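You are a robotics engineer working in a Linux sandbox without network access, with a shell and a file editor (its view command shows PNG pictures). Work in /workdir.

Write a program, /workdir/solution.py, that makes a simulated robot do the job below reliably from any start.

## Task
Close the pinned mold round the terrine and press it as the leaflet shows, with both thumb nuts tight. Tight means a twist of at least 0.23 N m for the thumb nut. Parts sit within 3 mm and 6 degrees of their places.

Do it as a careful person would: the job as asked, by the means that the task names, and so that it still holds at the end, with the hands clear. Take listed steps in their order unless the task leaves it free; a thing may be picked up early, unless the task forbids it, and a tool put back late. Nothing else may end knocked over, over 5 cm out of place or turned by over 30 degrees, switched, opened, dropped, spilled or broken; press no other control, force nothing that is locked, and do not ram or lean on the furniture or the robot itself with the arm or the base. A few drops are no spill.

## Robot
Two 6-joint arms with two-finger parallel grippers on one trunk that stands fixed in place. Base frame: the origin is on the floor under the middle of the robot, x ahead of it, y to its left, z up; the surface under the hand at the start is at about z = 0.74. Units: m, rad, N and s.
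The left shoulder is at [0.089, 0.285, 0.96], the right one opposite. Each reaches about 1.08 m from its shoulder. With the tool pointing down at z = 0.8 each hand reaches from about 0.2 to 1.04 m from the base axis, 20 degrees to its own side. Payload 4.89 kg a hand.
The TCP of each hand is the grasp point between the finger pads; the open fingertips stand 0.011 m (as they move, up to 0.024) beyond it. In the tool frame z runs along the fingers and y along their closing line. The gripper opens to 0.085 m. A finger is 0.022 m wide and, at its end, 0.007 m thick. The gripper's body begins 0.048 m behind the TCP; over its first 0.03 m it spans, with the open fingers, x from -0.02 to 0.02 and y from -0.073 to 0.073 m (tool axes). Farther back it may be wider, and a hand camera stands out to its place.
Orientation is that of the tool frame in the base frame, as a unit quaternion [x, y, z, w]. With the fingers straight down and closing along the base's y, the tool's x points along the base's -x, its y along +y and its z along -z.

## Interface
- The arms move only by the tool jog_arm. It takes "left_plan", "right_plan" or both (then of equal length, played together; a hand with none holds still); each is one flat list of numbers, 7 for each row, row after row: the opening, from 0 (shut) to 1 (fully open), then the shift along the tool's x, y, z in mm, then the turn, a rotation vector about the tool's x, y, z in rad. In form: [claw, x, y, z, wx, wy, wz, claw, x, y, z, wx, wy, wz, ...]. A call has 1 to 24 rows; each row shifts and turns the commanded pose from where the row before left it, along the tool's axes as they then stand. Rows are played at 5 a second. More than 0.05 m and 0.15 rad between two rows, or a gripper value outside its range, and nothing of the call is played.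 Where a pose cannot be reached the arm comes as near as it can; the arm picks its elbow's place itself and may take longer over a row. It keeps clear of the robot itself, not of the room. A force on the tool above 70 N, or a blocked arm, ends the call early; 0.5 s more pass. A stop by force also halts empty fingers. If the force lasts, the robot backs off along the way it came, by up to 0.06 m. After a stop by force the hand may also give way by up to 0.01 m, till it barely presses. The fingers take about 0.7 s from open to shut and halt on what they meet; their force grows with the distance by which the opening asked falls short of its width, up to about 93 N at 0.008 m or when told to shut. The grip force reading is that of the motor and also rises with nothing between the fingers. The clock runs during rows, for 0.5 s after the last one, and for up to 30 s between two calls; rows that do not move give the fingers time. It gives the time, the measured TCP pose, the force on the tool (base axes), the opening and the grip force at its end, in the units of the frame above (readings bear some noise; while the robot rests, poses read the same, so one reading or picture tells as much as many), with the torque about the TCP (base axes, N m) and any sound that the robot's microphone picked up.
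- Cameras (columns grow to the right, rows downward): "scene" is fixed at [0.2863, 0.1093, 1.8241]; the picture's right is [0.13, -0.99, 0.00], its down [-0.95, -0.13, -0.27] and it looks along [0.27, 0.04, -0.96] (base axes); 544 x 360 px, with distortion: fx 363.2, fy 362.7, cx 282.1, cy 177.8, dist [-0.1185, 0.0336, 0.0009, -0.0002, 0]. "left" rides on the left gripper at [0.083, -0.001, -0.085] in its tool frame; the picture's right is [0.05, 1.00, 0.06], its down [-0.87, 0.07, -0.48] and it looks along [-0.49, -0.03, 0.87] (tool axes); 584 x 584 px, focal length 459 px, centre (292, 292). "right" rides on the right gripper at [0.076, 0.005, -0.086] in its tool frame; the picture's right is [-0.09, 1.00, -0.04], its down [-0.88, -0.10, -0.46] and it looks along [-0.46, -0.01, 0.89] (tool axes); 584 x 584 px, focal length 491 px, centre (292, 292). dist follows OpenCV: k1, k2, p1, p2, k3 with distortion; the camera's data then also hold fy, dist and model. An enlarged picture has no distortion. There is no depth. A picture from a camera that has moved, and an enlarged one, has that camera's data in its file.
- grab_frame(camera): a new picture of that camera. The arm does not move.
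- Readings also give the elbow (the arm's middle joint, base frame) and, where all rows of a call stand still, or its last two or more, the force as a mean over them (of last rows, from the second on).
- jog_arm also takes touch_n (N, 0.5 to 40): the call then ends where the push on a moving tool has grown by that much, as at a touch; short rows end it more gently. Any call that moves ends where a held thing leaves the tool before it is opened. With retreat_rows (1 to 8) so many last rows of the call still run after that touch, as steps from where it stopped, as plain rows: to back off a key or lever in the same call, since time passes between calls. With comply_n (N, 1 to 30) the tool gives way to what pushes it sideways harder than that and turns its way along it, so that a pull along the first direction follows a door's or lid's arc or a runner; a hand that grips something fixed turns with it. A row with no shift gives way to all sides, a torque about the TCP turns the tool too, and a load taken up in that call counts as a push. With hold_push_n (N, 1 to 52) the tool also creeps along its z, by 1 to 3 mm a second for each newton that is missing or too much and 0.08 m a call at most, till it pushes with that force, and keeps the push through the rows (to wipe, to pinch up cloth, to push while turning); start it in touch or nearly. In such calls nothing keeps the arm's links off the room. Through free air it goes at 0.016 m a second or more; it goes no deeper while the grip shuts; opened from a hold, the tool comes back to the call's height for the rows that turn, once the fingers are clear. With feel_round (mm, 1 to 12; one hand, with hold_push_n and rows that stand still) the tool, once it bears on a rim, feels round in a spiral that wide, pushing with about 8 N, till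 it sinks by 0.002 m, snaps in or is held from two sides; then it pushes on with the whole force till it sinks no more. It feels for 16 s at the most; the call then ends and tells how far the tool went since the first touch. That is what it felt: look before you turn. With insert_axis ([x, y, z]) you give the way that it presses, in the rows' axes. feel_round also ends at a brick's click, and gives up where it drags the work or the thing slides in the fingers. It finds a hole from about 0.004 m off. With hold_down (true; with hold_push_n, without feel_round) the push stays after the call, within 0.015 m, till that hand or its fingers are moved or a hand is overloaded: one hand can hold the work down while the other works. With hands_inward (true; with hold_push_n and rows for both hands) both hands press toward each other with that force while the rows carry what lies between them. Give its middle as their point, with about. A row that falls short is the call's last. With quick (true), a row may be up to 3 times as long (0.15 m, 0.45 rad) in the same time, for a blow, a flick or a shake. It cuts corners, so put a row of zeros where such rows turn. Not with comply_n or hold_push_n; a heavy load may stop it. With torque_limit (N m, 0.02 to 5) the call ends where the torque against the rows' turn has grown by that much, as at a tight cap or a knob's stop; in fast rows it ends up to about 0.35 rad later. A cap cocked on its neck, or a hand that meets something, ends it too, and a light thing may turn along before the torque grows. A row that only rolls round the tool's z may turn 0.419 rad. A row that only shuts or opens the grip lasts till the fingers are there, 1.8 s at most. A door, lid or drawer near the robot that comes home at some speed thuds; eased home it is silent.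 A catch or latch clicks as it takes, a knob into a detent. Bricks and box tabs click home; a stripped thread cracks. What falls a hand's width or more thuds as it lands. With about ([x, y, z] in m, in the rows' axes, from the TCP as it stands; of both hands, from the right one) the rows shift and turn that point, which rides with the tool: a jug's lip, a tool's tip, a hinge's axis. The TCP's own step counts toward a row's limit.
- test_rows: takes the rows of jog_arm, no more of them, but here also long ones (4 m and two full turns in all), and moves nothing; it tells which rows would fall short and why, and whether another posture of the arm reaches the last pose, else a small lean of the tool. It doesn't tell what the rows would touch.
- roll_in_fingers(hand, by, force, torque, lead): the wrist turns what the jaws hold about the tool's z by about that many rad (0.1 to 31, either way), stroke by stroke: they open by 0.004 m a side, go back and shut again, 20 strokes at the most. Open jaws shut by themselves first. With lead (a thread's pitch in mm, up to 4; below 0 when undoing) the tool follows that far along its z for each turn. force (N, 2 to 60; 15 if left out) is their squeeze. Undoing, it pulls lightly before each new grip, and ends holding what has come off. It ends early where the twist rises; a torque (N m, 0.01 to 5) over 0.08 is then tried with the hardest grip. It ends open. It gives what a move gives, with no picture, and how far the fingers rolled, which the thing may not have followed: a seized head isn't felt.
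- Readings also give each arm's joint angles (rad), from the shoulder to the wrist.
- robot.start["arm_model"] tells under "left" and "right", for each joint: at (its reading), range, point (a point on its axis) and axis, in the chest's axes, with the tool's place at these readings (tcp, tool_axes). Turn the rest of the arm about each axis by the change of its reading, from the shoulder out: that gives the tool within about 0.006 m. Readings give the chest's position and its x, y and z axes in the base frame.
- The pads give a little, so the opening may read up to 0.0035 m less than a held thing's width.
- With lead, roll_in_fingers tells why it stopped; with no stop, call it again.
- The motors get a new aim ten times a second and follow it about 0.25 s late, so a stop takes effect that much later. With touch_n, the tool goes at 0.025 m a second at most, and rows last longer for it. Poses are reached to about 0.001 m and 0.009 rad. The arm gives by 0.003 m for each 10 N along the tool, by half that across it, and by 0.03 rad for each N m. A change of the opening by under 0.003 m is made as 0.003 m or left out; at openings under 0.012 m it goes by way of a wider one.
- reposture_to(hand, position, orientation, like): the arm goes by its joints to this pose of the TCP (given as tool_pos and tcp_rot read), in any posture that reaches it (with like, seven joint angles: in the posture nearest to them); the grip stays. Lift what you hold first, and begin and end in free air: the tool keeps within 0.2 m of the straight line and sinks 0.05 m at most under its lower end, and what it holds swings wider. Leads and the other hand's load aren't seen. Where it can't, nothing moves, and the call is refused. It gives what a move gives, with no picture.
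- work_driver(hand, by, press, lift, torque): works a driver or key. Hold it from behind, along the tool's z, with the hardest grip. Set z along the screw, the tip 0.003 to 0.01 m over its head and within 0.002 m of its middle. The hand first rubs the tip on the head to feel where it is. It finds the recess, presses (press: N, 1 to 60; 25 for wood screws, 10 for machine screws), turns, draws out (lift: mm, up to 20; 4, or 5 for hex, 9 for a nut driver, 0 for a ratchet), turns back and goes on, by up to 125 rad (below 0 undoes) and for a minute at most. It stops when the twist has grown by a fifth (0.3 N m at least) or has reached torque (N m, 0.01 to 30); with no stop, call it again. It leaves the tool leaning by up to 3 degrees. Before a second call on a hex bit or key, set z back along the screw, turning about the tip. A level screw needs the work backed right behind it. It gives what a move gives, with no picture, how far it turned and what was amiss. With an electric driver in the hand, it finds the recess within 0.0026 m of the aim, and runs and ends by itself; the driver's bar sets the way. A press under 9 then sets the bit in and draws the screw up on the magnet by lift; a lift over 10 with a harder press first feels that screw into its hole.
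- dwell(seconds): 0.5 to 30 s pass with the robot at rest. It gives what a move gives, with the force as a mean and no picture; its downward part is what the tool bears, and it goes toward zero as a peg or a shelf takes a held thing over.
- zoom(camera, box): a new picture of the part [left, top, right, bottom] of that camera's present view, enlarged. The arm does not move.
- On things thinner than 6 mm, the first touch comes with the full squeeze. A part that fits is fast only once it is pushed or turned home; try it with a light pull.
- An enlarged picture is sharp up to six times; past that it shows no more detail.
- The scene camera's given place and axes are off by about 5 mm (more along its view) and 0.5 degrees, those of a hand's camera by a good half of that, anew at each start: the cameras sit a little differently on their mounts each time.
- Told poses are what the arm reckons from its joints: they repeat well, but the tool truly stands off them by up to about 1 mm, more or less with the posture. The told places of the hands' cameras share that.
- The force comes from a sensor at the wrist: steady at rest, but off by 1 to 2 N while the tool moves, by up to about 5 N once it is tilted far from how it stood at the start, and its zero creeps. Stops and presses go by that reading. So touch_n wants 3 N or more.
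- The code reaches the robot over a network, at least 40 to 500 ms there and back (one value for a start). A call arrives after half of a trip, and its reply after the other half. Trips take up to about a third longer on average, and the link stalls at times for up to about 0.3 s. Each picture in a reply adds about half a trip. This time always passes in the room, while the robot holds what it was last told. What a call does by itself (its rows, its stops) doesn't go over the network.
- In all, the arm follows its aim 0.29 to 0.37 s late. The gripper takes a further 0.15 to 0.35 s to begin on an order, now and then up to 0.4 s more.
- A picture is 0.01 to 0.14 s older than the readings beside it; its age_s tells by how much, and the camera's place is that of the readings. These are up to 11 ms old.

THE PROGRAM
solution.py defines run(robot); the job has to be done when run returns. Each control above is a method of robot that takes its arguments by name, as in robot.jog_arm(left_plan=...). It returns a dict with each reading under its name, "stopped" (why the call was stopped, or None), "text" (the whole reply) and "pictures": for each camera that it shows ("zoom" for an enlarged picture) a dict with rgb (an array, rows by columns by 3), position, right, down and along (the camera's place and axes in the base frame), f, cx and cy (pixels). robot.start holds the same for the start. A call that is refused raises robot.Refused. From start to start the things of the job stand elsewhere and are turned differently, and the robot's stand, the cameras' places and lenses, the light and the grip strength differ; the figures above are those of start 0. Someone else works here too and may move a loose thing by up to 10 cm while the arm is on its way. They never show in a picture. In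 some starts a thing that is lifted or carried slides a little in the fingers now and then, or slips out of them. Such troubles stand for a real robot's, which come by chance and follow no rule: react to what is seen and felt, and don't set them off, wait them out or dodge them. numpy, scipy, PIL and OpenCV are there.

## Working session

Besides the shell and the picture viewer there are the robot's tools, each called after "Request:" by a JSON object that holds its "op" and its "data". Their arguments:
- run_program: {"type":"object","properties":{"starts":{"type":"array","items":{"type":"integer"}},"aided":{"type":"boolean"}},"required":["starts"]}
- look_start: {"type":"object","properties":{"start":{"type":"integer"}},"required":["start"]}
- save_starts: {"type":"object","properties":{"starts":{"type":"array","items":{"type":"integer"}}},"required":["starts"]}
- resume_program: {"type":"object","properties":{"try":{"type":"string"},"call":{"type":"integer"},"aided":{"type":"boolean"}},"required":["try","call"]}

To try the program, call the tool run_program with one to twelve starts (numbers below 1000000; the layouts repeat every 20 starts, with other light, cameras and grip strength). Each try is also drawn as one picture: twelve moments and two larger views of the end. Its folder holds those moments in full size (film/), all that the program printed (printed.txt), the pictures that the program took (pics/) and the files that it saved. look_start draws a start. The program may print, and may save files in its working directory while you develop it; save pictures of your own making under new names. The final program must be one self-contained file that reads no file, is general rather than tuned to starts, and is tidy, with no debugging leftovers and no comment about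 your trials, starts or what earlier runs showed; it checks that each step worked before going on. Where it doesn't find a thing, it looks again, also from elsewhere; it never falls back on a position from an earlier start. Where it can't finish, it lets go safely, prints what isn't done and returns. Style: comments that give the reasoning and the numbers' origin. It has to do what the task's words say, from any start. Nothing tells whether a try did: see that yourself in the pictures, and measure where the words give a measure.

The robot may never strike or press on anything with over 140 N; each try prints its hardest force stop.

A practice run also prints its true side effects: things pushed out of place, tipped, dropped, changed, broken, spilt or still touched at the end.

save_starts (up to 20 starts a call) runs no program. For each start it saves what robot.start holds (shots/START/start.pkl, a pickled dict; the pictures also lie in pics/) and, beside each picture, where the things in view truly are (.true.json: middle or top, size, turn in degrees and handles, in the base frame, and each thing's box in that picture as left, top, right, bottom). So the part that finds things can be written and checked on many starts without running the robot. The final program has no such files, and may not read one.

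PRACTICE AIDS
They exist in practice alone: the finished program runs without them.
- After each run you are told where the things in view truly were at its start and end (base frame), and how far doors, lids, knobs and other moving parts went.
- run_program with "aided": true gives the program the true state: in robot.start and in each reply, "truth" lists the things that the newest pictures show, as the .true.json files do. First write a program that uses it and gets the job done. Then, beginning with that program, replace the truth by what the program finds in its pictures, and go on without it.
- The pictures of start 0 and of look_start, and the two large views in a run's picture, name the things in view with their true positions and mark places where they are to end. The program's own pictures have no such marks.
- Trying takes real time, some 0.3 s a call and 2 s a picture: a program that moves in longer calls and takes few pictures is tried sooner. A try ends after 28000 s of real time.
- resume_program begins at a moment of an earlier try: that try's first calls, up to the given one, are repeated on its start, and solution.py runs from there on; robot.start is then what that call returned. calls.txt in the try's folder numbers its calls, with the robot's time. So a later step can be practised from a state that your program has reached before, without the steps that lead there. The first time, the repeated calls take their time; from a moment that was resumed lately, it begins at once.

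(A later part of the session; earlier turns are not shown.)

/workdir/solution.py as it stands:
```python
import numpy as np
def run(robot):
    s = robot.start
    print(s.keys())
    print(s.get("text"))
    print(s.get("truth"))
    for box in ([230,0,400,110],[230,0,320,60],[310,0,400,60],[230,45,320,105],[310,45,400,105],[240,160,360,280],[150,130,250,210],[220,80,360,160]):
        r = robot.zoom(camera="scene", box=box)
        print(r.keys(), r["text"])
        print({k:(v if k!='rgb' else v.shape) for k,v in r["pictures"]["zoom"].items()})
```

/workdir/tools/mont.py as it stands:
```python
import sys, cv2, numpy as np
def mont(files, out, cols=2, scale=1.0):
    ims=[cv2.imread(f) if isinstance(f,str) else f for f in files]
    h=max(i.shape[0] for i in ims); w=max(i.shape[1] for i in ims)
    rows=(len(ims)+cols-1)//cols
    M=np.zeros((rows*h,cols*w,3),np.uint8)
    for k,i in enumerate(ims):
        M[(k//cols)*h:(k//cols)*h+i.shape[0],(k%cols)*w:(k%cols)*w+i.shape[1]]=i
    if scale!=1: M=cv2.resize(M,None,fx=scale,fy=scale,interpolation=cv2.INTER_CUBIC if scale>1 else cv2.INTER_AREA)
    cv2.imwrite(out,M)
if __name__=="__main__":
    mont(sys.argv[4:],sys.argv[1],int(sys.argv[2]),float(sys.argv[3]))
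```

View /workdir/v/a.png

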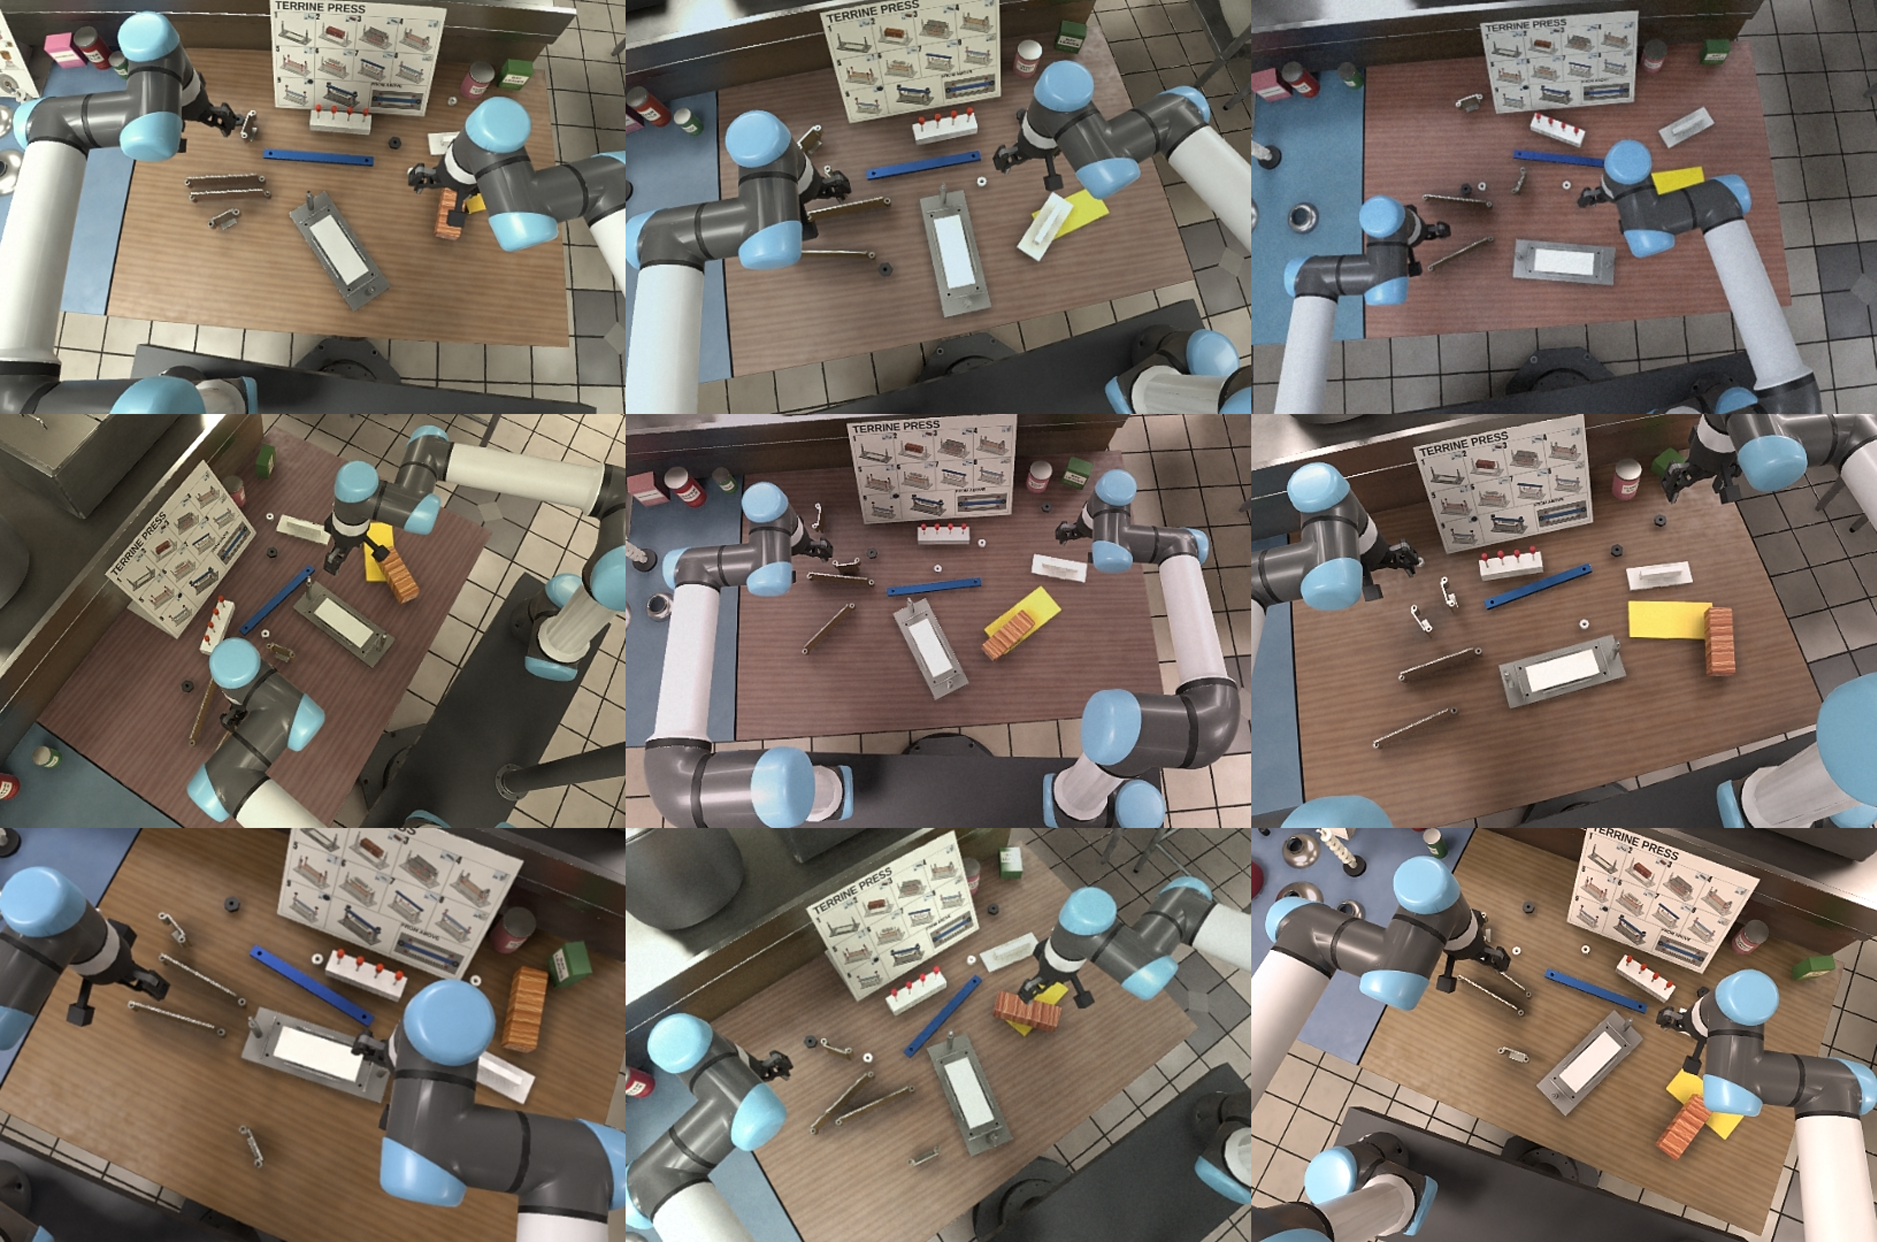

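View /workdir/v/b.png

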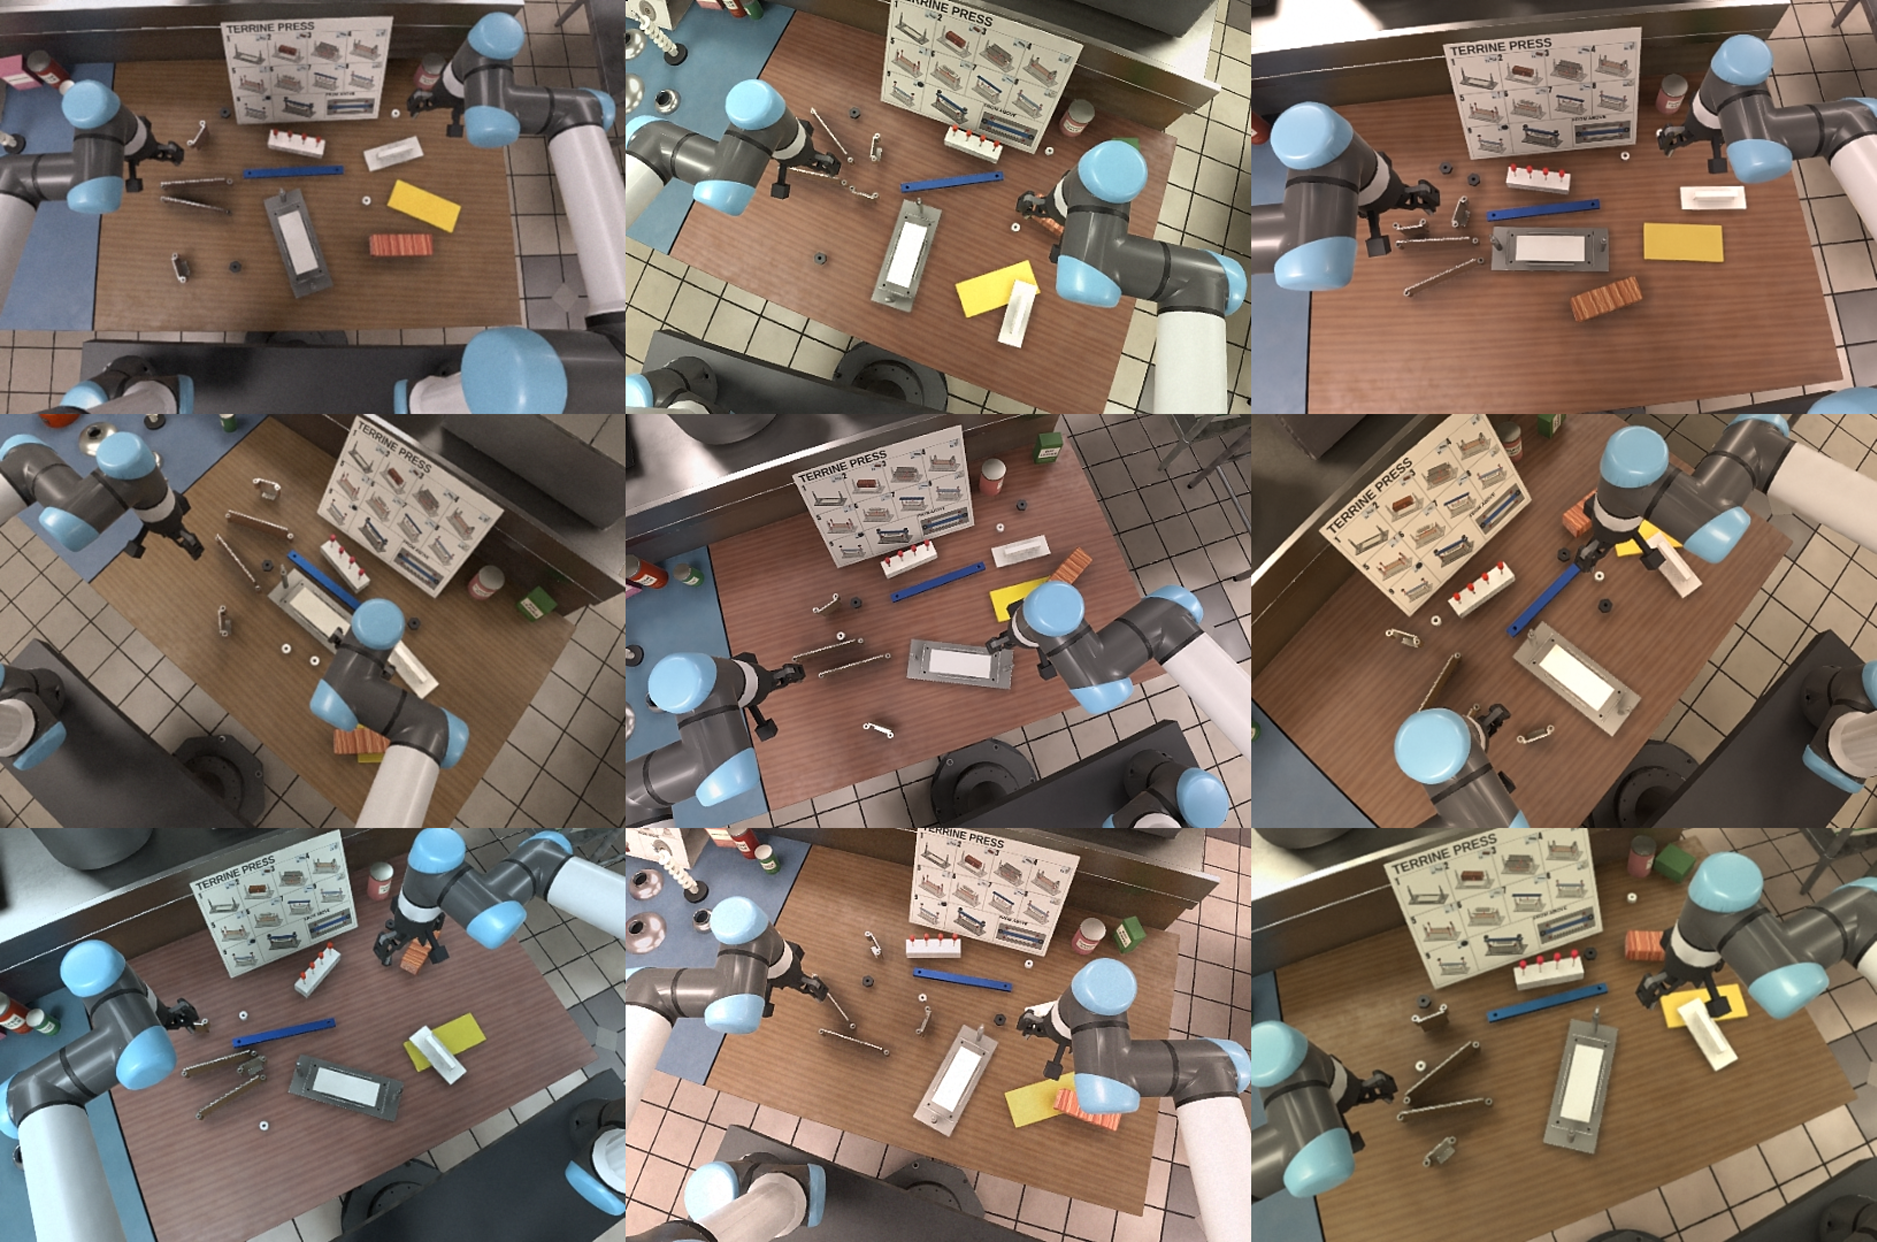

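```bash
cd /workdir && cat > tools/truth.py <<'EOF'
import json, numpy as np
def load_truth(i):
    out=[]
    for c in ('scene','left','right'):
        for t in json.load(open(f'/workdir/shots/{i}/pics/000_{c}.true.json'))['things']:
            if not any(o['name']==t['name'] and o['centre']==t['centre'] for o in out): out.append(t)
    return out
EOF
python3 - <<'EOF'
import sys; sys.path.insert(0,'/workdir/tools')
from truth import *
import collections
D=collections.defaultdict(list)
for i in range(20):
    T=load_truth(i)
    for t in T: D[t['name']].append((i,t))
for n,L in D.items():
    print('==',n,len(L))
    if n in ('terrine press base','pork terrine','pressing plate'):
        for i,t in L: print(i,t['centre'],t['size'],t['yaw'],t['tilt'],t['foot_top_z'])
    else:
        C=np.array([t['centre'] for i,t in L]);S=np.array([t['size'] for i,t in L])
        print(C.min(0),C.max(0),S.min(0),S.max(0),sorted(set(t['tilt'] for i,t in L)),sorted(int(t['yaw']) for i,t in L))
EOF
```

```text
== terrine press base 20
0 [0.47, 0.104, 0.814] [0.304, 0.115, 0.149] -139.0 0 [0.74, 0.889]
1 [0.447, -0.017, 0.825] [0.31, 0.118, 0.152] 177.0 0 [0.749, 0.901]
2 [0.493, -0.095, 0.815] [0.278, 0.105, 0.136] -104.0 0 [0.747, 0.883]
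3 [0.509, -0.118, 0.819] [0.289, 0.11, 0.142] 177.0 0 [0.748, 0.89]
4 [0.457, 0.057, 0.805] [0.275, 0.104, 0.135] -152.0 0 [0.737, 0.872]
5 [0.46, -0.04, 0.802] [0.278, 0.105, 0.136] 90.0 0 [0.734, 0.87]
6 [0.559, -0.058, 0.817] [0.3, 0.114, 0.147] -87.0 0 [0.744, 0.891]
7 [0.478, 0.06, 0.807] [0.306, 0.116, 0.15] 169.0 0 [0.732, 0.882]
8 [0.482, -0.021, 0.819] [0.305, 0.116, 0.149] -28.0 0 [0.744, 0.894]
9 [0.439, -0.003, 0.801] [0.29, 0.11, 0.142] -160.0 0 [0.73, 0.872]
10 [0.51, -0.001, 0.797] [0.273, 0.104, 0.134] -3.0 0 [0.73, 0.864]
11 [0.571, 0.022, 0.806] [0.274, 0.104, 0.134] -99.0 0 [0.739, 0.873]
12 [0.704, -0.034, 0.821] [0.306, 0.116, 0.15] -95.0 0 [0.746, 0.896]
13 [0.538, -0.089, 0.801] [0.29, 0.11, 0.142] 60.0 0 [0.73, 0.872]
14 [0.506, -0.041, 0.807] [0.296, 0.112, 0.145] -172.0 0 [0.734, 0.879]
15 [0.454, 0.043, 0.8] [0.27, 0.103, 0.132] 45.0 0 [0.733, 0.866]
16 [0.471, 0.054, 0.813] [0.283, 0.107, 0.138] -9.0 0 [0.744, 0.882]
17 [0.585, -0.082, 0.807] [0.289, 0.11, 0.142] 142.0 0 [0.737, 0.878]
18 [0.57, -0.124, 0.821] [0.314, 0.119, 0.154] 74.0 0 [0.744, 0.898]
19 [0.505, -0.066, 0.813] [0.311, 0.118, 0.152] 67.0 0 [0.737, 0.889]
== pork terrine 20
0 [0.623, -0.177, 0.77] [0.173, 0.061, 0.05] 174.0 4 [0.74, 0.8]
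1 [0.769, -0.442, 0.775] [0.177, 0.062, 0.051] -14.0 0 [0.749, 0.8]
2 [0.554, -0.38, 0.77] [0.158, 0.056, 0.046] -68.0 0 [0.747, 0.793]
3 [0.466, -0.328, 0.781] [0.165, 0.058, 0.048] -29.0 0 [0.757, 0.805]
4 [0.492, -0.161, 0.767] [0.157, 0.055, 0.046] 133.0 0 [0.745, 0.79]
5 [0.421, -0.412, 0.763] [0.158, 0.056, 0.046] -18.0 5 [0.734, 0.793]
6 [0.799, -0.429, 0.769] [0.171, 0.06, 0.05] -174.0 0 [0.744, 0.794]
7 [0.574, -0.195, 0.765] [0.174, 0.061, 0.051] -139.0 0 [0.74, 0.79]
8 [0.394, -0.312, 0.775] [0.174, 0.061, 0.05] -20.0 4 [0.744, 0.806]
9 [0.432, -0.289, 0.754] [0.165, 0.058, 0.048] 91.0 0 [0.73, 0.778]
10 [0.688, -0.352, 0.753] [0.155, 0.055, 0.045] -112.0 0 [0.73, 0.776]
11 [0.435, -0.086, 0.762] [0.156, 0.055, 0.045] -79.0 0 [0.739, 0.785]
12 [0.504, -0.335, 0.78] [0.174, 0.061, 0.051] 129.0 0 [0.755, 0.805]
13 [0.651, -0.474, 0.761] [0.165, 0.058, 0.048] -66.0 5 [0.73, 0.792]
14 [0.785, -0.375, 0.759] [0.168, 0.059, 0.049] 88.0 0 [0.734, 0.783]
15 [0.695, -0.336, 0.756] [0.154, 0.054, 0.045] 120.0 0 [0.733, 0.778]
16 [0.502, -0.289, 0.775] [0.161, 0.057, 0.047] -91.0 6 [0.744, 0.806]
17 [0.807, -0.406, 0.76] [0.164, 0.058, 0.048] -117.0 0 [0.737, 0.784]
18 [0.573, -0.443, 0.779] [0.178, 0.063, 0.052] 40.0 0 [0.753, 0.805]
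19 [0.583, -0.501, 0.771] [0.177, 0.062, 0.051] -83.0 0 [0.745, 0.797]
== long mold wall 40
[0.419 0.174 0.76 ] [0.814 0.446 0.782] [0.193 0.013 0.058] [0.224 0.015 0.067] [0] [-128, -122, -109, -106, -106, -105, -105, -102, -102, -100, -98, -98, -97, -97, -95, -95, -93, -89, -88, -87, -86, -86, -86, -85, -84, -83, -81, -79, -79, -76, -76, -75, -74, -74, -74, -73, -73, -73, -70, -43]
== short mold wall 40
[ 0.34  -0.009  0.76 ] [0.993 0.404 0.782] [0.017 0.076 0.058] [0.02  0.089 0.067] [0] [-170, -163, -162, -146, -145, -113, -108, -104, -98, -85, -82, -70, -68, -68, -60, -53, -46, -45, -34, -24, -7, -3, -2, -1, 0, 5, 8, 12, 60, 61, 87, 89, 104, 119, 136, 138, 138, 151, 179, 180]
== mold pin 80
[ 0.713 -0.253  0.777] [0.901 0.293 0.801] [0.013 0.013 0.08 ] [0.015 0.015 0.093] [1, 2] [-121, -121, -121, -121, -119, -106, -106, -106, -106, -106, -106, -106, -106, -106, -106, -104, -104, -104, -104, -101, -101, -101, -101, -101, -98, -98, -98, -98, -96, -96, -96, -96, -96, -96, -96, -96, -95, -95, -95, -95, -93, -93, -93, -93, -91, -91, -91, -91, -91, -91, -91, -91, -89, -89, -89, -89, -88, -88, -88, -88, -88, -88, -88, -88, -82, -82, -82, -82, -70, -70, -70, -70, -70, -70, -70, -70, -66, -66, -66, -66]
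== pressing plate 20
0 [0.819, -0.198, 0.76] [0.176, 0.065, 0.04] -78.0 0 [0.74, 0.78]
1 [0.447, -0.264, 0.777] [0.18, 0.066, 0.041] -50.0 0 [0.757, 0.797]
2 [0.823, -0.518, 0.765] [0.161, 0.059, 0.036] 109.0 0 [0.747, 0.783]
3 [0.785, -0.306, 0.767] [0.168, 0.062, 0.038] -162.0 0 [0.748, 0.786]
4 [0.704, -0.318, 0.755] [0.159, 0.059, 0.036] -100.0 0 [0.737, 0.773]
5 [0.631, -0.343, 0.752] [0.161, 0.059, 0.036] -98.0 0 [0.734, 0.77]
6 [0.653, -0.405, 0.764] [0.174, 0.064, 0.039] 83.0 0 [0.744, 0.783]
7 [0.757, -0.281, 0.752] [0.177, 0.065, 0.04] -97.0 0 [0.732, 0.772]
8 [0.67, -0.305, 0.764] [0.177, 0.065, 0.04] -95.0 0 [0.744, 0.784]
9 [0.704, -0.283, 0.749] [0.168, 0.062, 0.038] -72.0 0 [0.73, 0.768]
10 [0.433, -0.306, 0.754] [0.158, 0.058, 0.036] -3.0 4 [0.73, 0.778]
11 [0.642, -0.389, 0.757] [0.158, 0.058, 0.036] -97.0 0 [0.739, 0.775]
12 [0.732, -0.313, 0.766] [0.177, 0.065, 0.04] -104.0 0 [0.746, 0.786]
13 [0.774, -0.392, 0.749] [0.168, 0.062, 0.038] -98.0 0 [0.73, 0.768]
14 [0.544, -0.411, 0.759] [0.171, 0.063, 0.039] 173.0 3 [0.734, 0.783]
15 [0.414, -0.203, 0.759] [0.157, 0.058, 0.035] -171.0 0 [0.741, 0.777]
16 [0.739, -0.147, 0.762] [0.164, 0.06, 0.037] -57.0 0 [0.744, 0.781]
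17 [0.563, -0.394, 0.761] [0.167, 0.062, 0.038] 2.0 4 [0.736, 0.787]
18 [0.81, -0.446, 0.765] [0.182, 0.067, 0.041] 106.0 0 [0.744, 0.785]
19 [0.757, -0.445, 0.757] [0.18, 0.066, 0.041] 106.0 0 [0.737, 0.777]
== press bar 20
[ 0.638 -0.147  0.736] [0.796 0.192 0.755] [0.27  0.022 0.011] [0.314 0.026 0.013] [0] [-106, -106, -101, -100, -98, -96, -95, -93, -91, -87, -87, -87, -84, -82, -81, -74, -69, -68, 86, 87]
== press spacer 40
[ 0.467 -0.423  0.736] [0.973 0.303 0.755] [0.021 0.021 0.011] [0.024 0.024 0.013] [0] [-177, -164, -158, -136, -121, -114, -108, -106, -106, -105, -104, -99, -94, -84, -82, -70, -53, -48, -31, -19, -4, 4, 15, 19, 40, 52, 54, 75, 79, 80, 82, 87, 128, 128, 130, 138, 158, 167, 173, 175]
== thumb nut 40
[ 0.367 -0.458  0.739] [0.941 0.435 0.758] [0.03  0.03  0.016] [0.035 0.035 0.018] [0] [-160, -155, -145, -143, -138, -134, -125, -125, -125, -124, -120, -118, -103, -102, -85, -84, -82, -69, -41, -34, -28, -21, -13, 6, 20, 39, 50, 59, 65, 66, 73, 81, 83, 98, 104, 113, 115, 138, 152, 178]
```

```bash
cd /workdir && mkdir -p exp && cat > exp/lib0.py <<'EOF'
import numpy as np, pickle, time
from scipy.spatial.transform import Rotation as Rot
DOWN = np.diag([-1.0, 1.0, -1.0])
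def rz(a): return Rot.from_rotvec([0,0,a]).as_matrix()
def ry(a): return Rot.from_rotvec([0,a,0]).as_matrix()
def rx(a): return Rot.from_rotvec([a,0,0]).as_matrix()
class Bot:
    def __init__(s, robot):
        s.r=robot; s.last=dict(robot.start); s.claw={'left':1.0,'right':1.0}
    def pose(s,h):
        return np.array(s.last[h+'_tool_pos']), Rot.from_quat(s.last[h+'_tcp_rot']).as_matrix()
    def rows(s,h,p,R,step=0.04,astep=0.14,n=None):
        p0,R0=s.pose(h); p=np.array(p,float)
        w=Rot.from_matrix(R0.T@R).as_rotvec()
        if n is None: n=int(max(1,np.ceil(np.linalg.norm(p-p0)/step),np.ceil(np.linalg.norm(w)/astep)))
        out=[];Rk=R0
        for k in range(n):
            out.append([s.claw[h],*(Rk.T@(p-p0)/n*1000),*(w/n)]); Rk=Rk@Rot.from_rotvec(w/n).as_matrix()
        return out
    def jog(s,h,rows,**kw):
        for i in range(0,len(rows),24):
            r=s.r.jog_arm(**{h+'_plan':[float(x) for row in rows[i:i+24] for x in row]},**kw)
            s.last.update(r)
            if r['stopped']: print('STOP',r['stopped']); break
        return r
    def move(s,h,p,R,step=0.04,**kw):
        t=time.time()
        r=s.jog(h,s.rows(h,p,R,step),**kw)
        p1,R1=s.pose(h)
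        print('move',h,'t',r['t'],'err',np.round((p1-p)*1000,1),np.round(Rot.from_matrix(R1@R.T).as_rotvec(),4),'F',r[h+'_wrist_force'],'real',round(time.time()-t,2),list(r.get('pictures',{})))
        return r
    def grip(s,h,w,n=1):
        s.claw[h]=w/0.085
        r=s.jog(h,[[s.claw[h],0,0,0,0,0,0]]*n)
        print('grip',h,w,'t',r['t'],r[h+'_opening'],r[h+'_grip_force'],r[h+'_wrist_force'])
        return r
    def mount(s,h):
        pic=s.r.start['pictures'][h]
        p=np.array(s.r.start[h+'_tool_pos']);R=Rot.from_quat(s.r.start[h+'_tcp_rot']).as_matrix()
        return R.T@(pic['position']-p), R.T@np.array([pic['right'],pic['down'],pic['along']]).T
    def aim(s,h,target,R,dist,v=-0.25):
        mp,mR=s.mount(h)
        d=mR@np.array([0,v,1]); d/=np.linalg.norm(d)
        return np.array(target)-R@(mp+d*dist)
def things(r,name): return [t for t in r['truth'] if t['name']==name]
EOF
cat > exp/e1.py <<'EOF'
def run(robot):
    b=Bot(robot); T=robot.start
    r=b.move('right',[0.4,-0.65,1.1],DOWN); print(r['text']); print(r.keys())
    base=things(T,'terrine press base')[0]; z0=base['foot_top_z'][0]
    def views(t,zc,specs,h='left'):
        c=np.array([*t['centre'][:2],z0+zc]); 
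        for yaw,tilt,dist,box in specs:
            R=rz(np.radians(yaw))@DOWN@ry(np.radians(tilt))
            p=b.aim(h,c,R,dist)
            if p[2]<z0+0.19: print('low',p); p=b.aim(h,c,R,dist+ (z0+0.19-p[2])*1.5)
            b.move(h,p,R)
            t0=time.time()
            r=robot.grab_frame(camera=h) if box is None else robot.zoom(camera=h,box=[292-box,max(0,175-box),292+box,max(0,175-box)+2*box])
            print(t['name'],r['text'],time.time()-t0)
    views(base,0.02,[(-70,0,0.36,None),(-70,-30,0.42,None),(20,0,0.42,None),(110,14,0.36,None),(110,-40,0.5,170)])
    lw=things(T,'long mold wall')[0]
    views(lw,0.03,[(0,14,0.3,190),(0,-30,0.36,160),(60,-20,0.36,160)])
    sw=min(things(T,'short mold wall'),key=lambda t:t['centre'][0]); print(sw)
    y=sw['yaw']
    y=(y+45)%90-45
    views(sw,0.03,[(y,14,0.3,80),(y,-35,0.38,70),(y+90,-35,0.38,70),(y+45,-20,0.36,70),(y-45,-20,0.36,70),(y-90,-35,0.38,70)])
EOF
cat exp/lib0.py exp/e1.py > solution.py
```

```text
(no output)
```

Request:
{"op": "run_program", "data": {"starts": [9], "aided": true}}

```text
start 9: the program ran to its end; ended at 47 s after 29 calls; force stops 0; side effects: none; picture: runs/003_start9/film.png
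truly, at the start (base frame, m): terrine press base middle [0.439, -0.003, 0.801], turned -160.0 degrees; pork terrine middle [0.432, -0.289, 0.754], turned 91.0 degrees; long mold wall middle [0.535, 0.287, 0.761], turned -100.0 degrees; long mold wall middle [0.598, 0.289, 0.761], turned -85.0 degrees; short mold wall middle [0.737, 0.288, 0.761], turned 61.0 degrees; short mold wall middle [0.36, 0.314, 0.761], turned -68.0 degrees; mold pin middle [0.734, 0.063, 0.779], turned -101.0 degrees; mold pin middle [0.728, 0.023, 0.779], turned -101.0 degrees; mold pin middle [0.721, -0.016, 0.779], turned -101.0 degrees; mold pin middle [0.713, -0.056, 0.779], turned -101.0 degrees; pressing plate middle [0.704, -0.283, 0.749], turned -72.0 degrees; press bar middle [0.643, 0.012, 0.736], turned -87.0 degrees; press spacer middle [0.83, -0.294, 0.736], turned 80.0 degrees; press spacer middle [0.56, -0.199, 0.736], turned -48.0 degrees; thumb nut middle [0.823, 0.22, 0.739], turned -134.0 degrees; thumb nut middle [0.367, 0.169, 0.739], turned -41.0 degrees
truly, at the end (base frame, m): terrine press base middle [0.439, -0.003, 0.801], turned -160.0 degrees; pork terrine middle [0.432, -0.289, 0.754], turned 91.0 degrees; long mold wall middle [0.535, 0.287, 0.761], turned -100.0 degrees; long mold wall middle [0.598, 0.289, 0.761], turned -85.0 degrees; short mold wall middle [0.737, 0.288, 0.761], turned 61.0 degrees; short mold wall middle [0.36, 0.314, 0.761], turned -68.0 degrees; mold pin middle [0.734, 0.063, 0.779], turned -101.0 degrees; mold pin middle [0.728, 0.023, 0.779], turned -101.0 degrees; mold pin middle [0.721, -0.016, 0.779], turned -101.0 degrees; mold pin middle [0.713, -0.056, 0.779], turned -101.0 degrees; pressing plate middle [0.704, -0.283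, 0.749], turned -72.0 degrees; press bar middle [0.643, 0.012, 0.736], turned -87.0 degrees; press spacer middle [0.83, -0.294, 0.736], turned 80.0 degrees; press spacer middle [0.56, -0.199, 0.736], turned -48.0 degrees; thumb nut middle [0.823, 0.22, 0.739], turned -134.0 degrees; thumb nut middle [0.367, 0.169, 0.739], turned -41.0 degrees
t axes', 'truth', 'pictures'])
move left t 6.3 err [ 0.  -0.4 -0.2] [ 0.0016 -0.0011  0.0019] F [-0.3, 0.8, 0.1] real 2.17 []
terrine press base taken 1.282377004623413
move left t 8.7 err [-0.3  0.5 -0.7] [-0.0005 -0.0022  0.0003] F [-0.9, 0.3, 0.5] real 1.35 []
terrine press base taken 1.096904993057251
move left t 12.5 err [-0.2 -0.6  0.6] [ 0.0016  0.0023 -0.0033] F [-0.2, 0.5, 0.1] real 2.44 []
terrine press base taken 0.8861985206604004
move left t 16.2 err [0.6 0.1 0.2] [-0.002   0.0007 -0.0025] F [-0.5, -0.1, 0.7] real 2.43 []
terrine press base taken 0.6882953643798828
move left t 19.3 err [-35.2  90.7  -9.1] [-0.2518 -0.0941  0.0007] F [-0.1, 0.1, -0.1] real 2.05 []
terrine press base 1.72 times; it has an f, cx and cy of its own 0.8917467594146729
move left t 23.8 err [-0.8  1.   1.5] [-0.0005  0.0044 -0.004 ] F [-0.6, -0.3, 0.0] real 2.86 []
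long mold wall 1.54 times; it has an f, cx and cy of its own 0.6581737995147705
move left t 26.4 err [-0.7 -1.2 -0.3] [ 0.0004 -0.0047  0.0063] F [0.6, 0.6, 0.9] real 1.64 []
long mold wall 1.82 times; it has an f, cx and cy of its own 0.8605203628540039
move left t 29.3 err [ 0.8 -0.5 -0.6] [ 0.0013  0.0066 -0.0007] F [0.7, -0.1, 0.7] real 1.95 []
long mold wall 1.82 times; it has an f, cx and cy of its own 0.681525707244873
{'name': 'short mold wall', 'centre': [0.36, 0.314, 0.761], 'size': [0.019, 0.082, 0.062], 'yaw': -68.0, 'tilt': 0, 'foot_top_z': [0.73, 0.792]}
move left t 32.1 err [-0.1 -0.1 -0.3] [-0.0066 -0.0068 -0.0019] F [-0.3, -0.3, 0.3] real 1.78 []
short mold wall 3.65 times; it has an f, cx and cy of its own 0.8804740905761719
move left t 34.9 err [ 0.3 -0.5  0.5] [0.0102 0.0003 0.0052] F [1.3, 1.2, 1.1] real 1.75 []
short mold wall 4.17 times; it has an f, cx and cy of its own 0.6742310523986816
move left t 38.6 err [ 0.2 -0.5 -0.2] [-0.0001  0.0045 -0.0007] F [-0.1, 0.6, 0.0] real 2.57 []
short mold wall 4.17 times; it has an f, cx and cy of its own 0.8405716419219971
move left t 41.3 err [-0.4 -0.3 -1.4] [-0.0022  0.0007 -0.0018] F [0.8, 0.4, 0.0] real 1.73 []
short mold wall 4.17 times; it has an f, cx and cy of its own 0.6822993755340576
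move left t 45.0 err [ 6.  -7.9  0.1] [ 0.0005 -0.005   0.1039] F [0.4, 0.3, 0.9] real 2.52 []
short mold wall 4.17 times; it has an f, cx and cy of its own 0.8434860706329346
move left t 46.6 err [  -3.1 -142.5   20.3] [0.1832 0.1937 0.8854] F [0.3, 0.2, 0.5] real 0.91 []
short mold wall 4.17 times; it has an f, cx and cy of its own 0.6468579769134521
```

```bash
cd /workdir && head -32 runs/003_start9/printed.txt | cut -c1-600; tail -8 runs/003_start9/calls.txt | cut -c1-400; ls runs/003_start9/pics/*.png; P=runs/003_start9/pics; F=($(ls $P/*.png | tail -14)); python3 tools/mont.py v/a.png 3 1 ${F[0]} ${F[1]} ${F[3]} ${F[5]} ${F[6]} ${F[7]} ${F[8]} ${F[9]} ${F[10]}
```

```text
move right t 3.2 err [ 0.2  0.  -0.3] [ 0.    -0.002 -0.002] F [0.5, 1.1, -1.1] real 2.45 []
t: 3.2
left_tool_pos: [0.589, 0.3126, 1.0006]
left_tcp_rot: [0.001, 1.0, 0.0, -0.001]
left_wrist_force: [-0.2, -0.1, 0.2]
left_moment: [-0.02, -0.05, 0.01]
left_opening: 0.0851
left_grip_force: 0.1
left_joint angles: [-0.051, 0.133, 0.0, 1.799, 1.93, 1.571, -0.051]
left_elbow: [0.1169, 0.416, 1.381]
right_tool_pos: [0.4002, -0.65, 1.0997]
right_tcp_rot: [0.001, 1.0, 0.0, 0.001]
right_wrist_force: [0.5, 1.1, -1.1]
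right_moment: [-0.14, 0.1, 0.0]
right_opening: 0.0851
right_grip_force: 0.2
right_joint angles: [-0.927, -0.244, 0.0, 1.894, 1.651, 1.569, -0.927]
right_elbow: [0.004, -0.3331, 1.372]
right joints allow a turn about the tool's z of: [3.84, -2.094]
chest position: [-0.0001, 0.0, 0.96]
chest axes: [[1.0, -0.0001, 0.0001], [0.0001, 1.0, 0.0], [-0.0001, 0.0, 1.0]]
dict_keys(['stopped', 'text', 't', 'left_tool_pos', 'left_tcp_rot', 'left_wrist_force', 'left_moment', 'left_opening', 'left_grip_force', 'left_joint angles', 'left_elbow', 'right_tool_pos', 'right_tcp_rot', 'right_wrist_force', 'right_moment', 'right_opening', 'right_grip_force', 'right_joint angles', 'right_elbow', "right joints allow a turn about the tool's z of", 'chest position', 'chest axes', 'truth', 'pictures'])
move left t 6.3 err [ 0.  -0.4 -0.2] [ 0.0016 -0.0011  0.0019] F [-0.3, 0.8, 0.1] real 2.17 []
terrine press base taken 1.282377004623413
move left t 8.7 err [-0.3  0.5 -0.7] [-0.0005 -0.0022  0.0003] F [-0.9, 0.3, 0.5] real 1.35 []
terrine press base taken 1.096904993057251
move left t 12.5 err [-0.2 -0.6  0.6] [ 0.0016  0.0023 -0.0033] F [-0.2, 0.5, 0.1] real 2.44 []
terrine press base taken 0.8861985206604004
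move left t 16.2 err [0.6 0.1 0.2] [-0.002   0.0007 -0.0025] F [-0.5, -0.1, 0.7] real 2.43 []
terrine press base taken 0.6882953643798828
move left t 19.3 err [-35.2  90.7  -9.1] [-0.2518 -0.0941  0.0007] F [-0.1, 0.1, -0.1] real 2.05 []
terrine press base 1.72 times; it has an f, cx and cy of its own 0.8917467594146729
22 38.6 s jog_arm
23 38.9 s zoom
24 41.3 s jog_arm
25 41.6 s zoom
26 45.0 s jog_arm
27 45.3 s zoom
28 46.6 s jog_arm
29 46.9 s zoom
runs/003_start9/pics/000_left.png
runs/003_start9/pics/000_right.png
runs/003_start9/pics/000_scene.png
runs/003_start9/pics/004_left.png
runs/003_start9/pics/006_left.png
runs/003_start9/pics/009_left.png
runs/003_start9/pics/011_left.png
runs/003_start9/pics/014_zoom.png
runs/003_start9/pics/016_zoom.png
runs/003_start9/pics/019_zoom.png
runs/003_start9/pics/021_zoom.png
runs/003_start9/pics/024_zoom.png
runs/003_start9/pics/026_zoom.png
runs/003_start9/pics/029_zoom.png
runs/003_start9/pics/031_zoom.png
runs/003_start9/pics/034_zoom.png
runs/003_start9/pics/036_zoom.png
```

View /workdir/v/a.png

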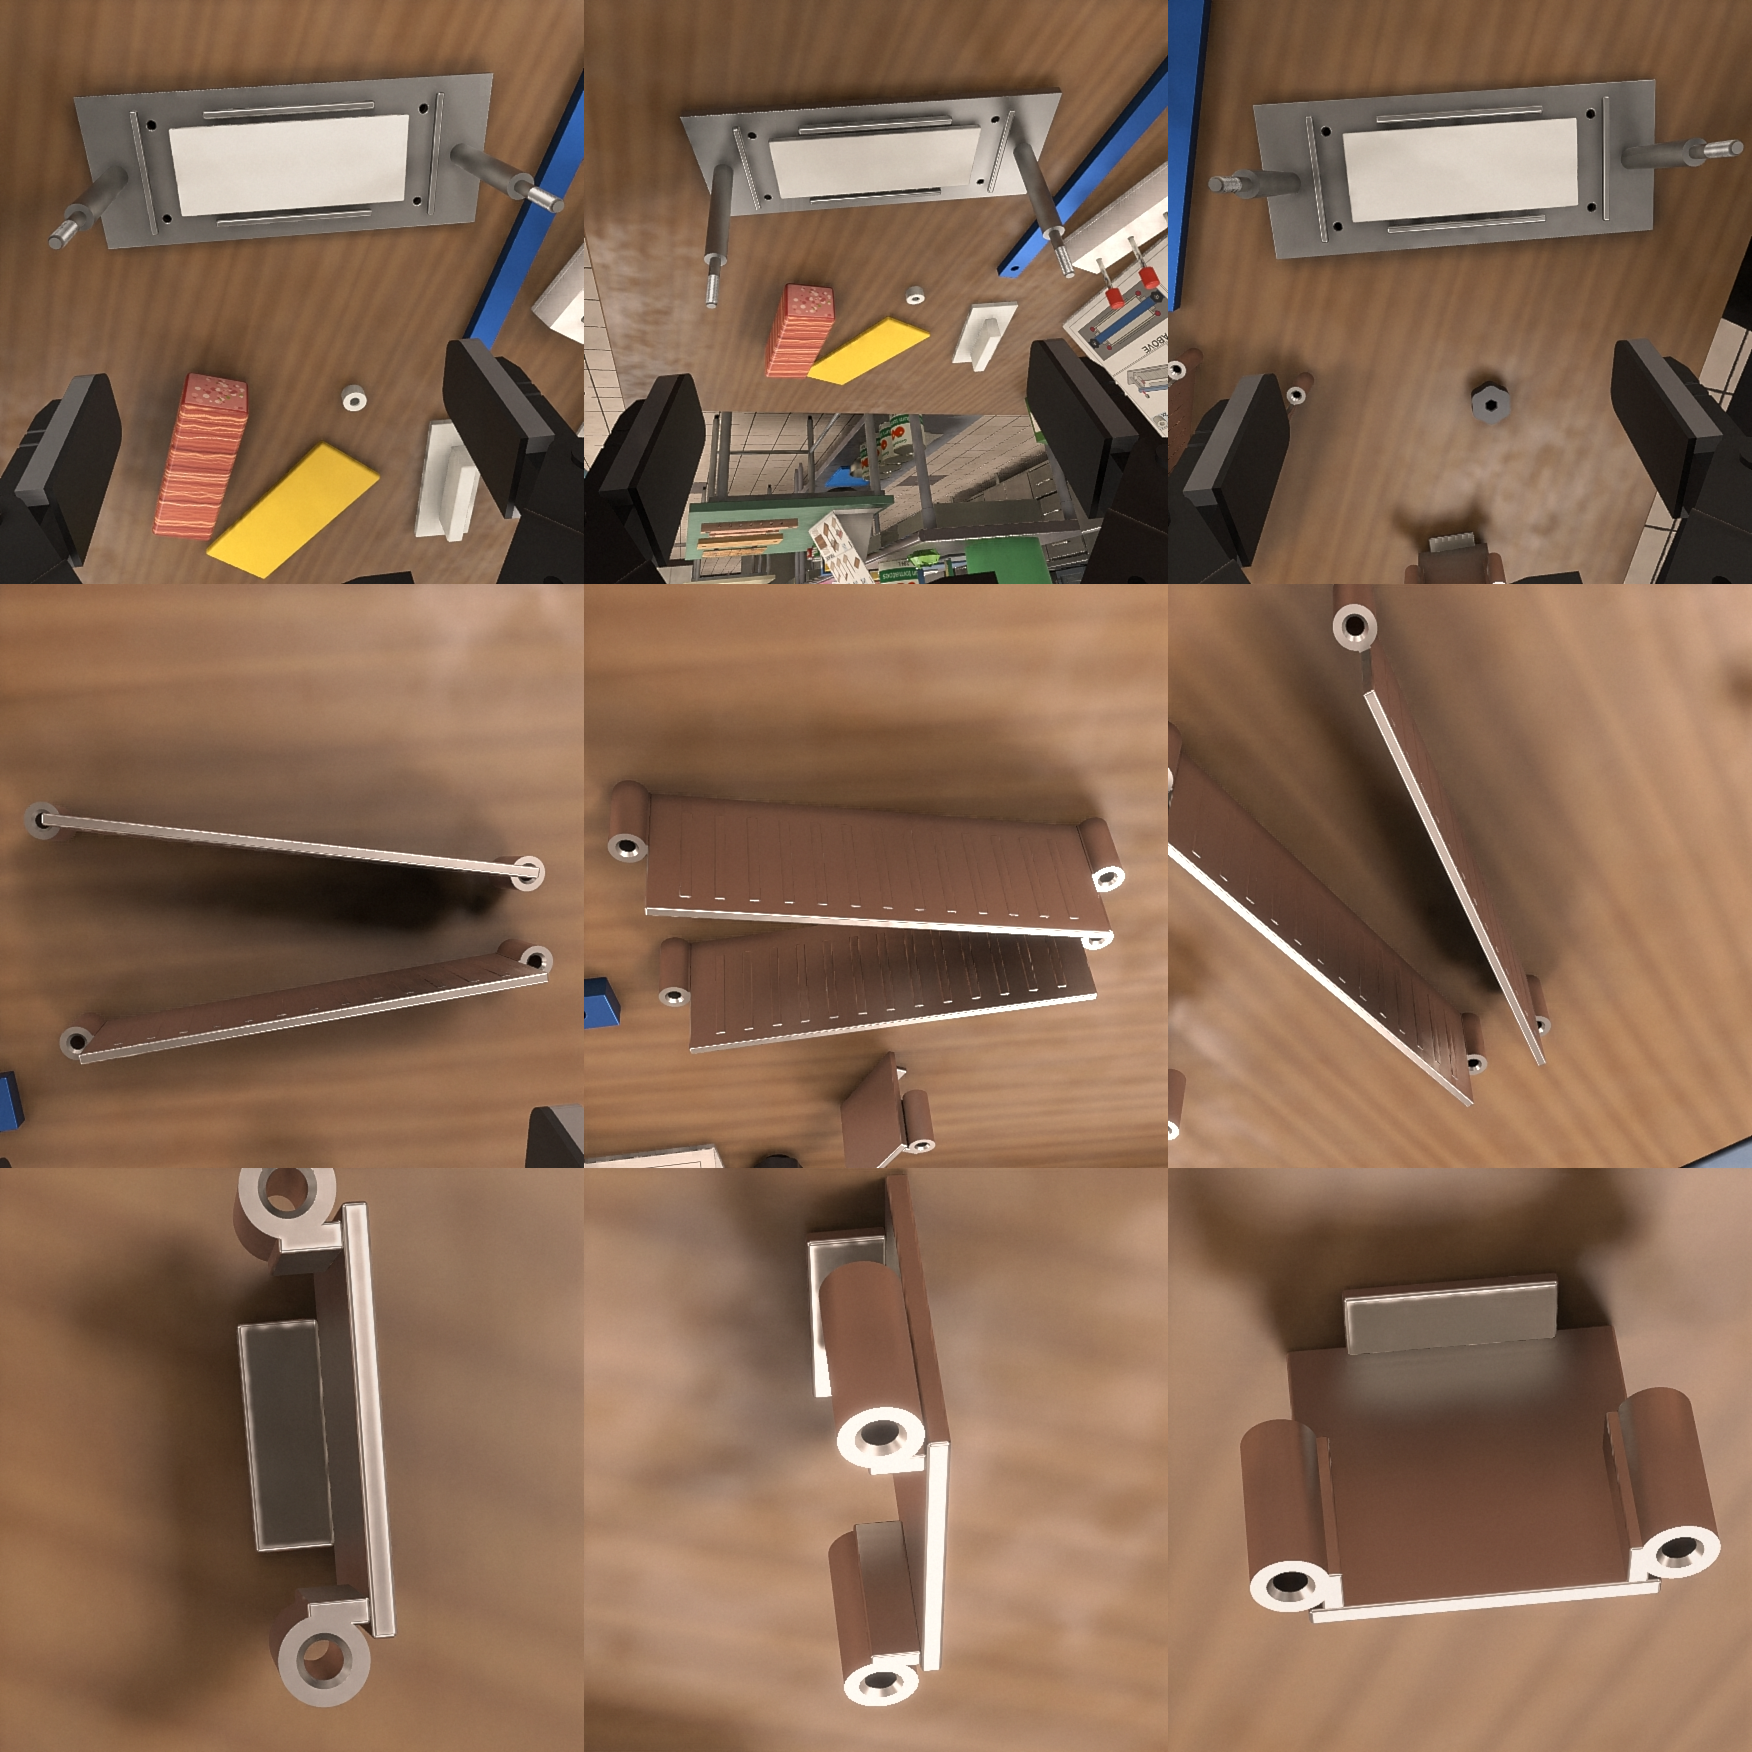

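```bash
cd /workdir && cat > exp/e2.py <<'EOF'
def run(robot):
    b=Bot(robot); T=robot.start
    r=b.move('left',[0.4,0.65,1.1],DOWN)
    base=things(T,'terrine press base')[0]; z0=base['foot_top_z'][0]
    log=[]
    def views(t,zc,specs,h='right',off=(0,0)):
        c=np.array([*t['centre'][:2],z0+zc])+rz(np.radians(t['yaw']))@np.array([*off,0]); 
        for yaw,tilt,dist,box in specs:
            R=rz(np.radians(yaw))@DOWN@ry(np.radians(tilt))
            p=b.aim(h,c,R,dist)
            if p[2]<z0+0.19: print('low',p); p=b.aim(h,c,R,dist+ (z0+0.19-p[2])*1.5)
            b.move(h,p,R)
            r=robot.grab_frame(camera=h) if box is None else robot.zoom(camera=h,box=[292-box,max(0,175-box),292+box,max(0,175-box)+2*box])
            log.append((t['name'],r['pictures'],b.pose(h)))
    views(things(T,'pressing plate')[0],0.01,[(10,14,0.3,170),(10,-30,0.36,150),(70,-20,0.36,150)])
    views(things(T,'pork terrine')[0],0.03,[(0,14,0.3,170),(50,-20,0.36,150)])
    views(min(things(T,'press spacer'),key=lambda t:t['centre'][0]),0.006,[(0,14,0.3,50),(0,-30,0.36,50)])
    views(things(T,'press bar')[0],0.01,[(0,14,0.36,None),(0,-20,0.4,None)])
    views(things(T,'mold pin')[1],0.05,[(0,0,0.33,150),(0,-35,0.4,130),(60,-25,0.36,130)],off=(0.02,0))
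    views(base,0.11,[(70,-45,0.33,60)],off=(-0.125,0))
    views(base,0.01,[(70,-35,0.4,90),(100,-35,0.4,90),(100,10,0.33,110)],off=(-0.09,0))
    views(min(things(T,'thumb nut'),key=lambda t:t['centre'][0]),0.008,[(70,14,0.3,50),(70,-35,0.42,50)])
    # gripper portraits
    b.move('right',[0.55,-0.3,1.1],DOWN)
    b.move('left',[0.6,0.2,1.05],DOWN)
    R=rz(np.pi/2)@DOWN@ry(np.radians(-75))
    b.move('right',b.aim('right',[0.6,0.2,1.11],R,0.5),R)
    for yaw,w in ((0,0.085),(90,0.085),(90,0.06),(90,0.035),(90,0.012)):
        b.move('left',[0.6,0.2,1.05],rz(np.radians(-yaw))@DOWN); b.grip('left',w)
        r=robot.zoom(camera='right',box=[292-130,175-130,292+130,175+130]); log.append(('grip',r['pictures'],b.pose('left')))
    print(robot.test_rows(left_plan=[1,0,0,0,0,0,1.0, 1,0,900,0,0,0,0])['text'])
    print(robot.test_rows(left_plan=[1,0,0,-50,0,0,1.0]))
    print(robot.test_rows(left_plan=[1,-400,0,0,0,0,0.0])['text'])
    print(robot.dwell(seconds=0.5)['text'])
    pickle.dump(log,open('log.pkl','wb'))
EOF
cat exp/lib0.py exp/e2.py > solution.py
```

```text
(no output)
```

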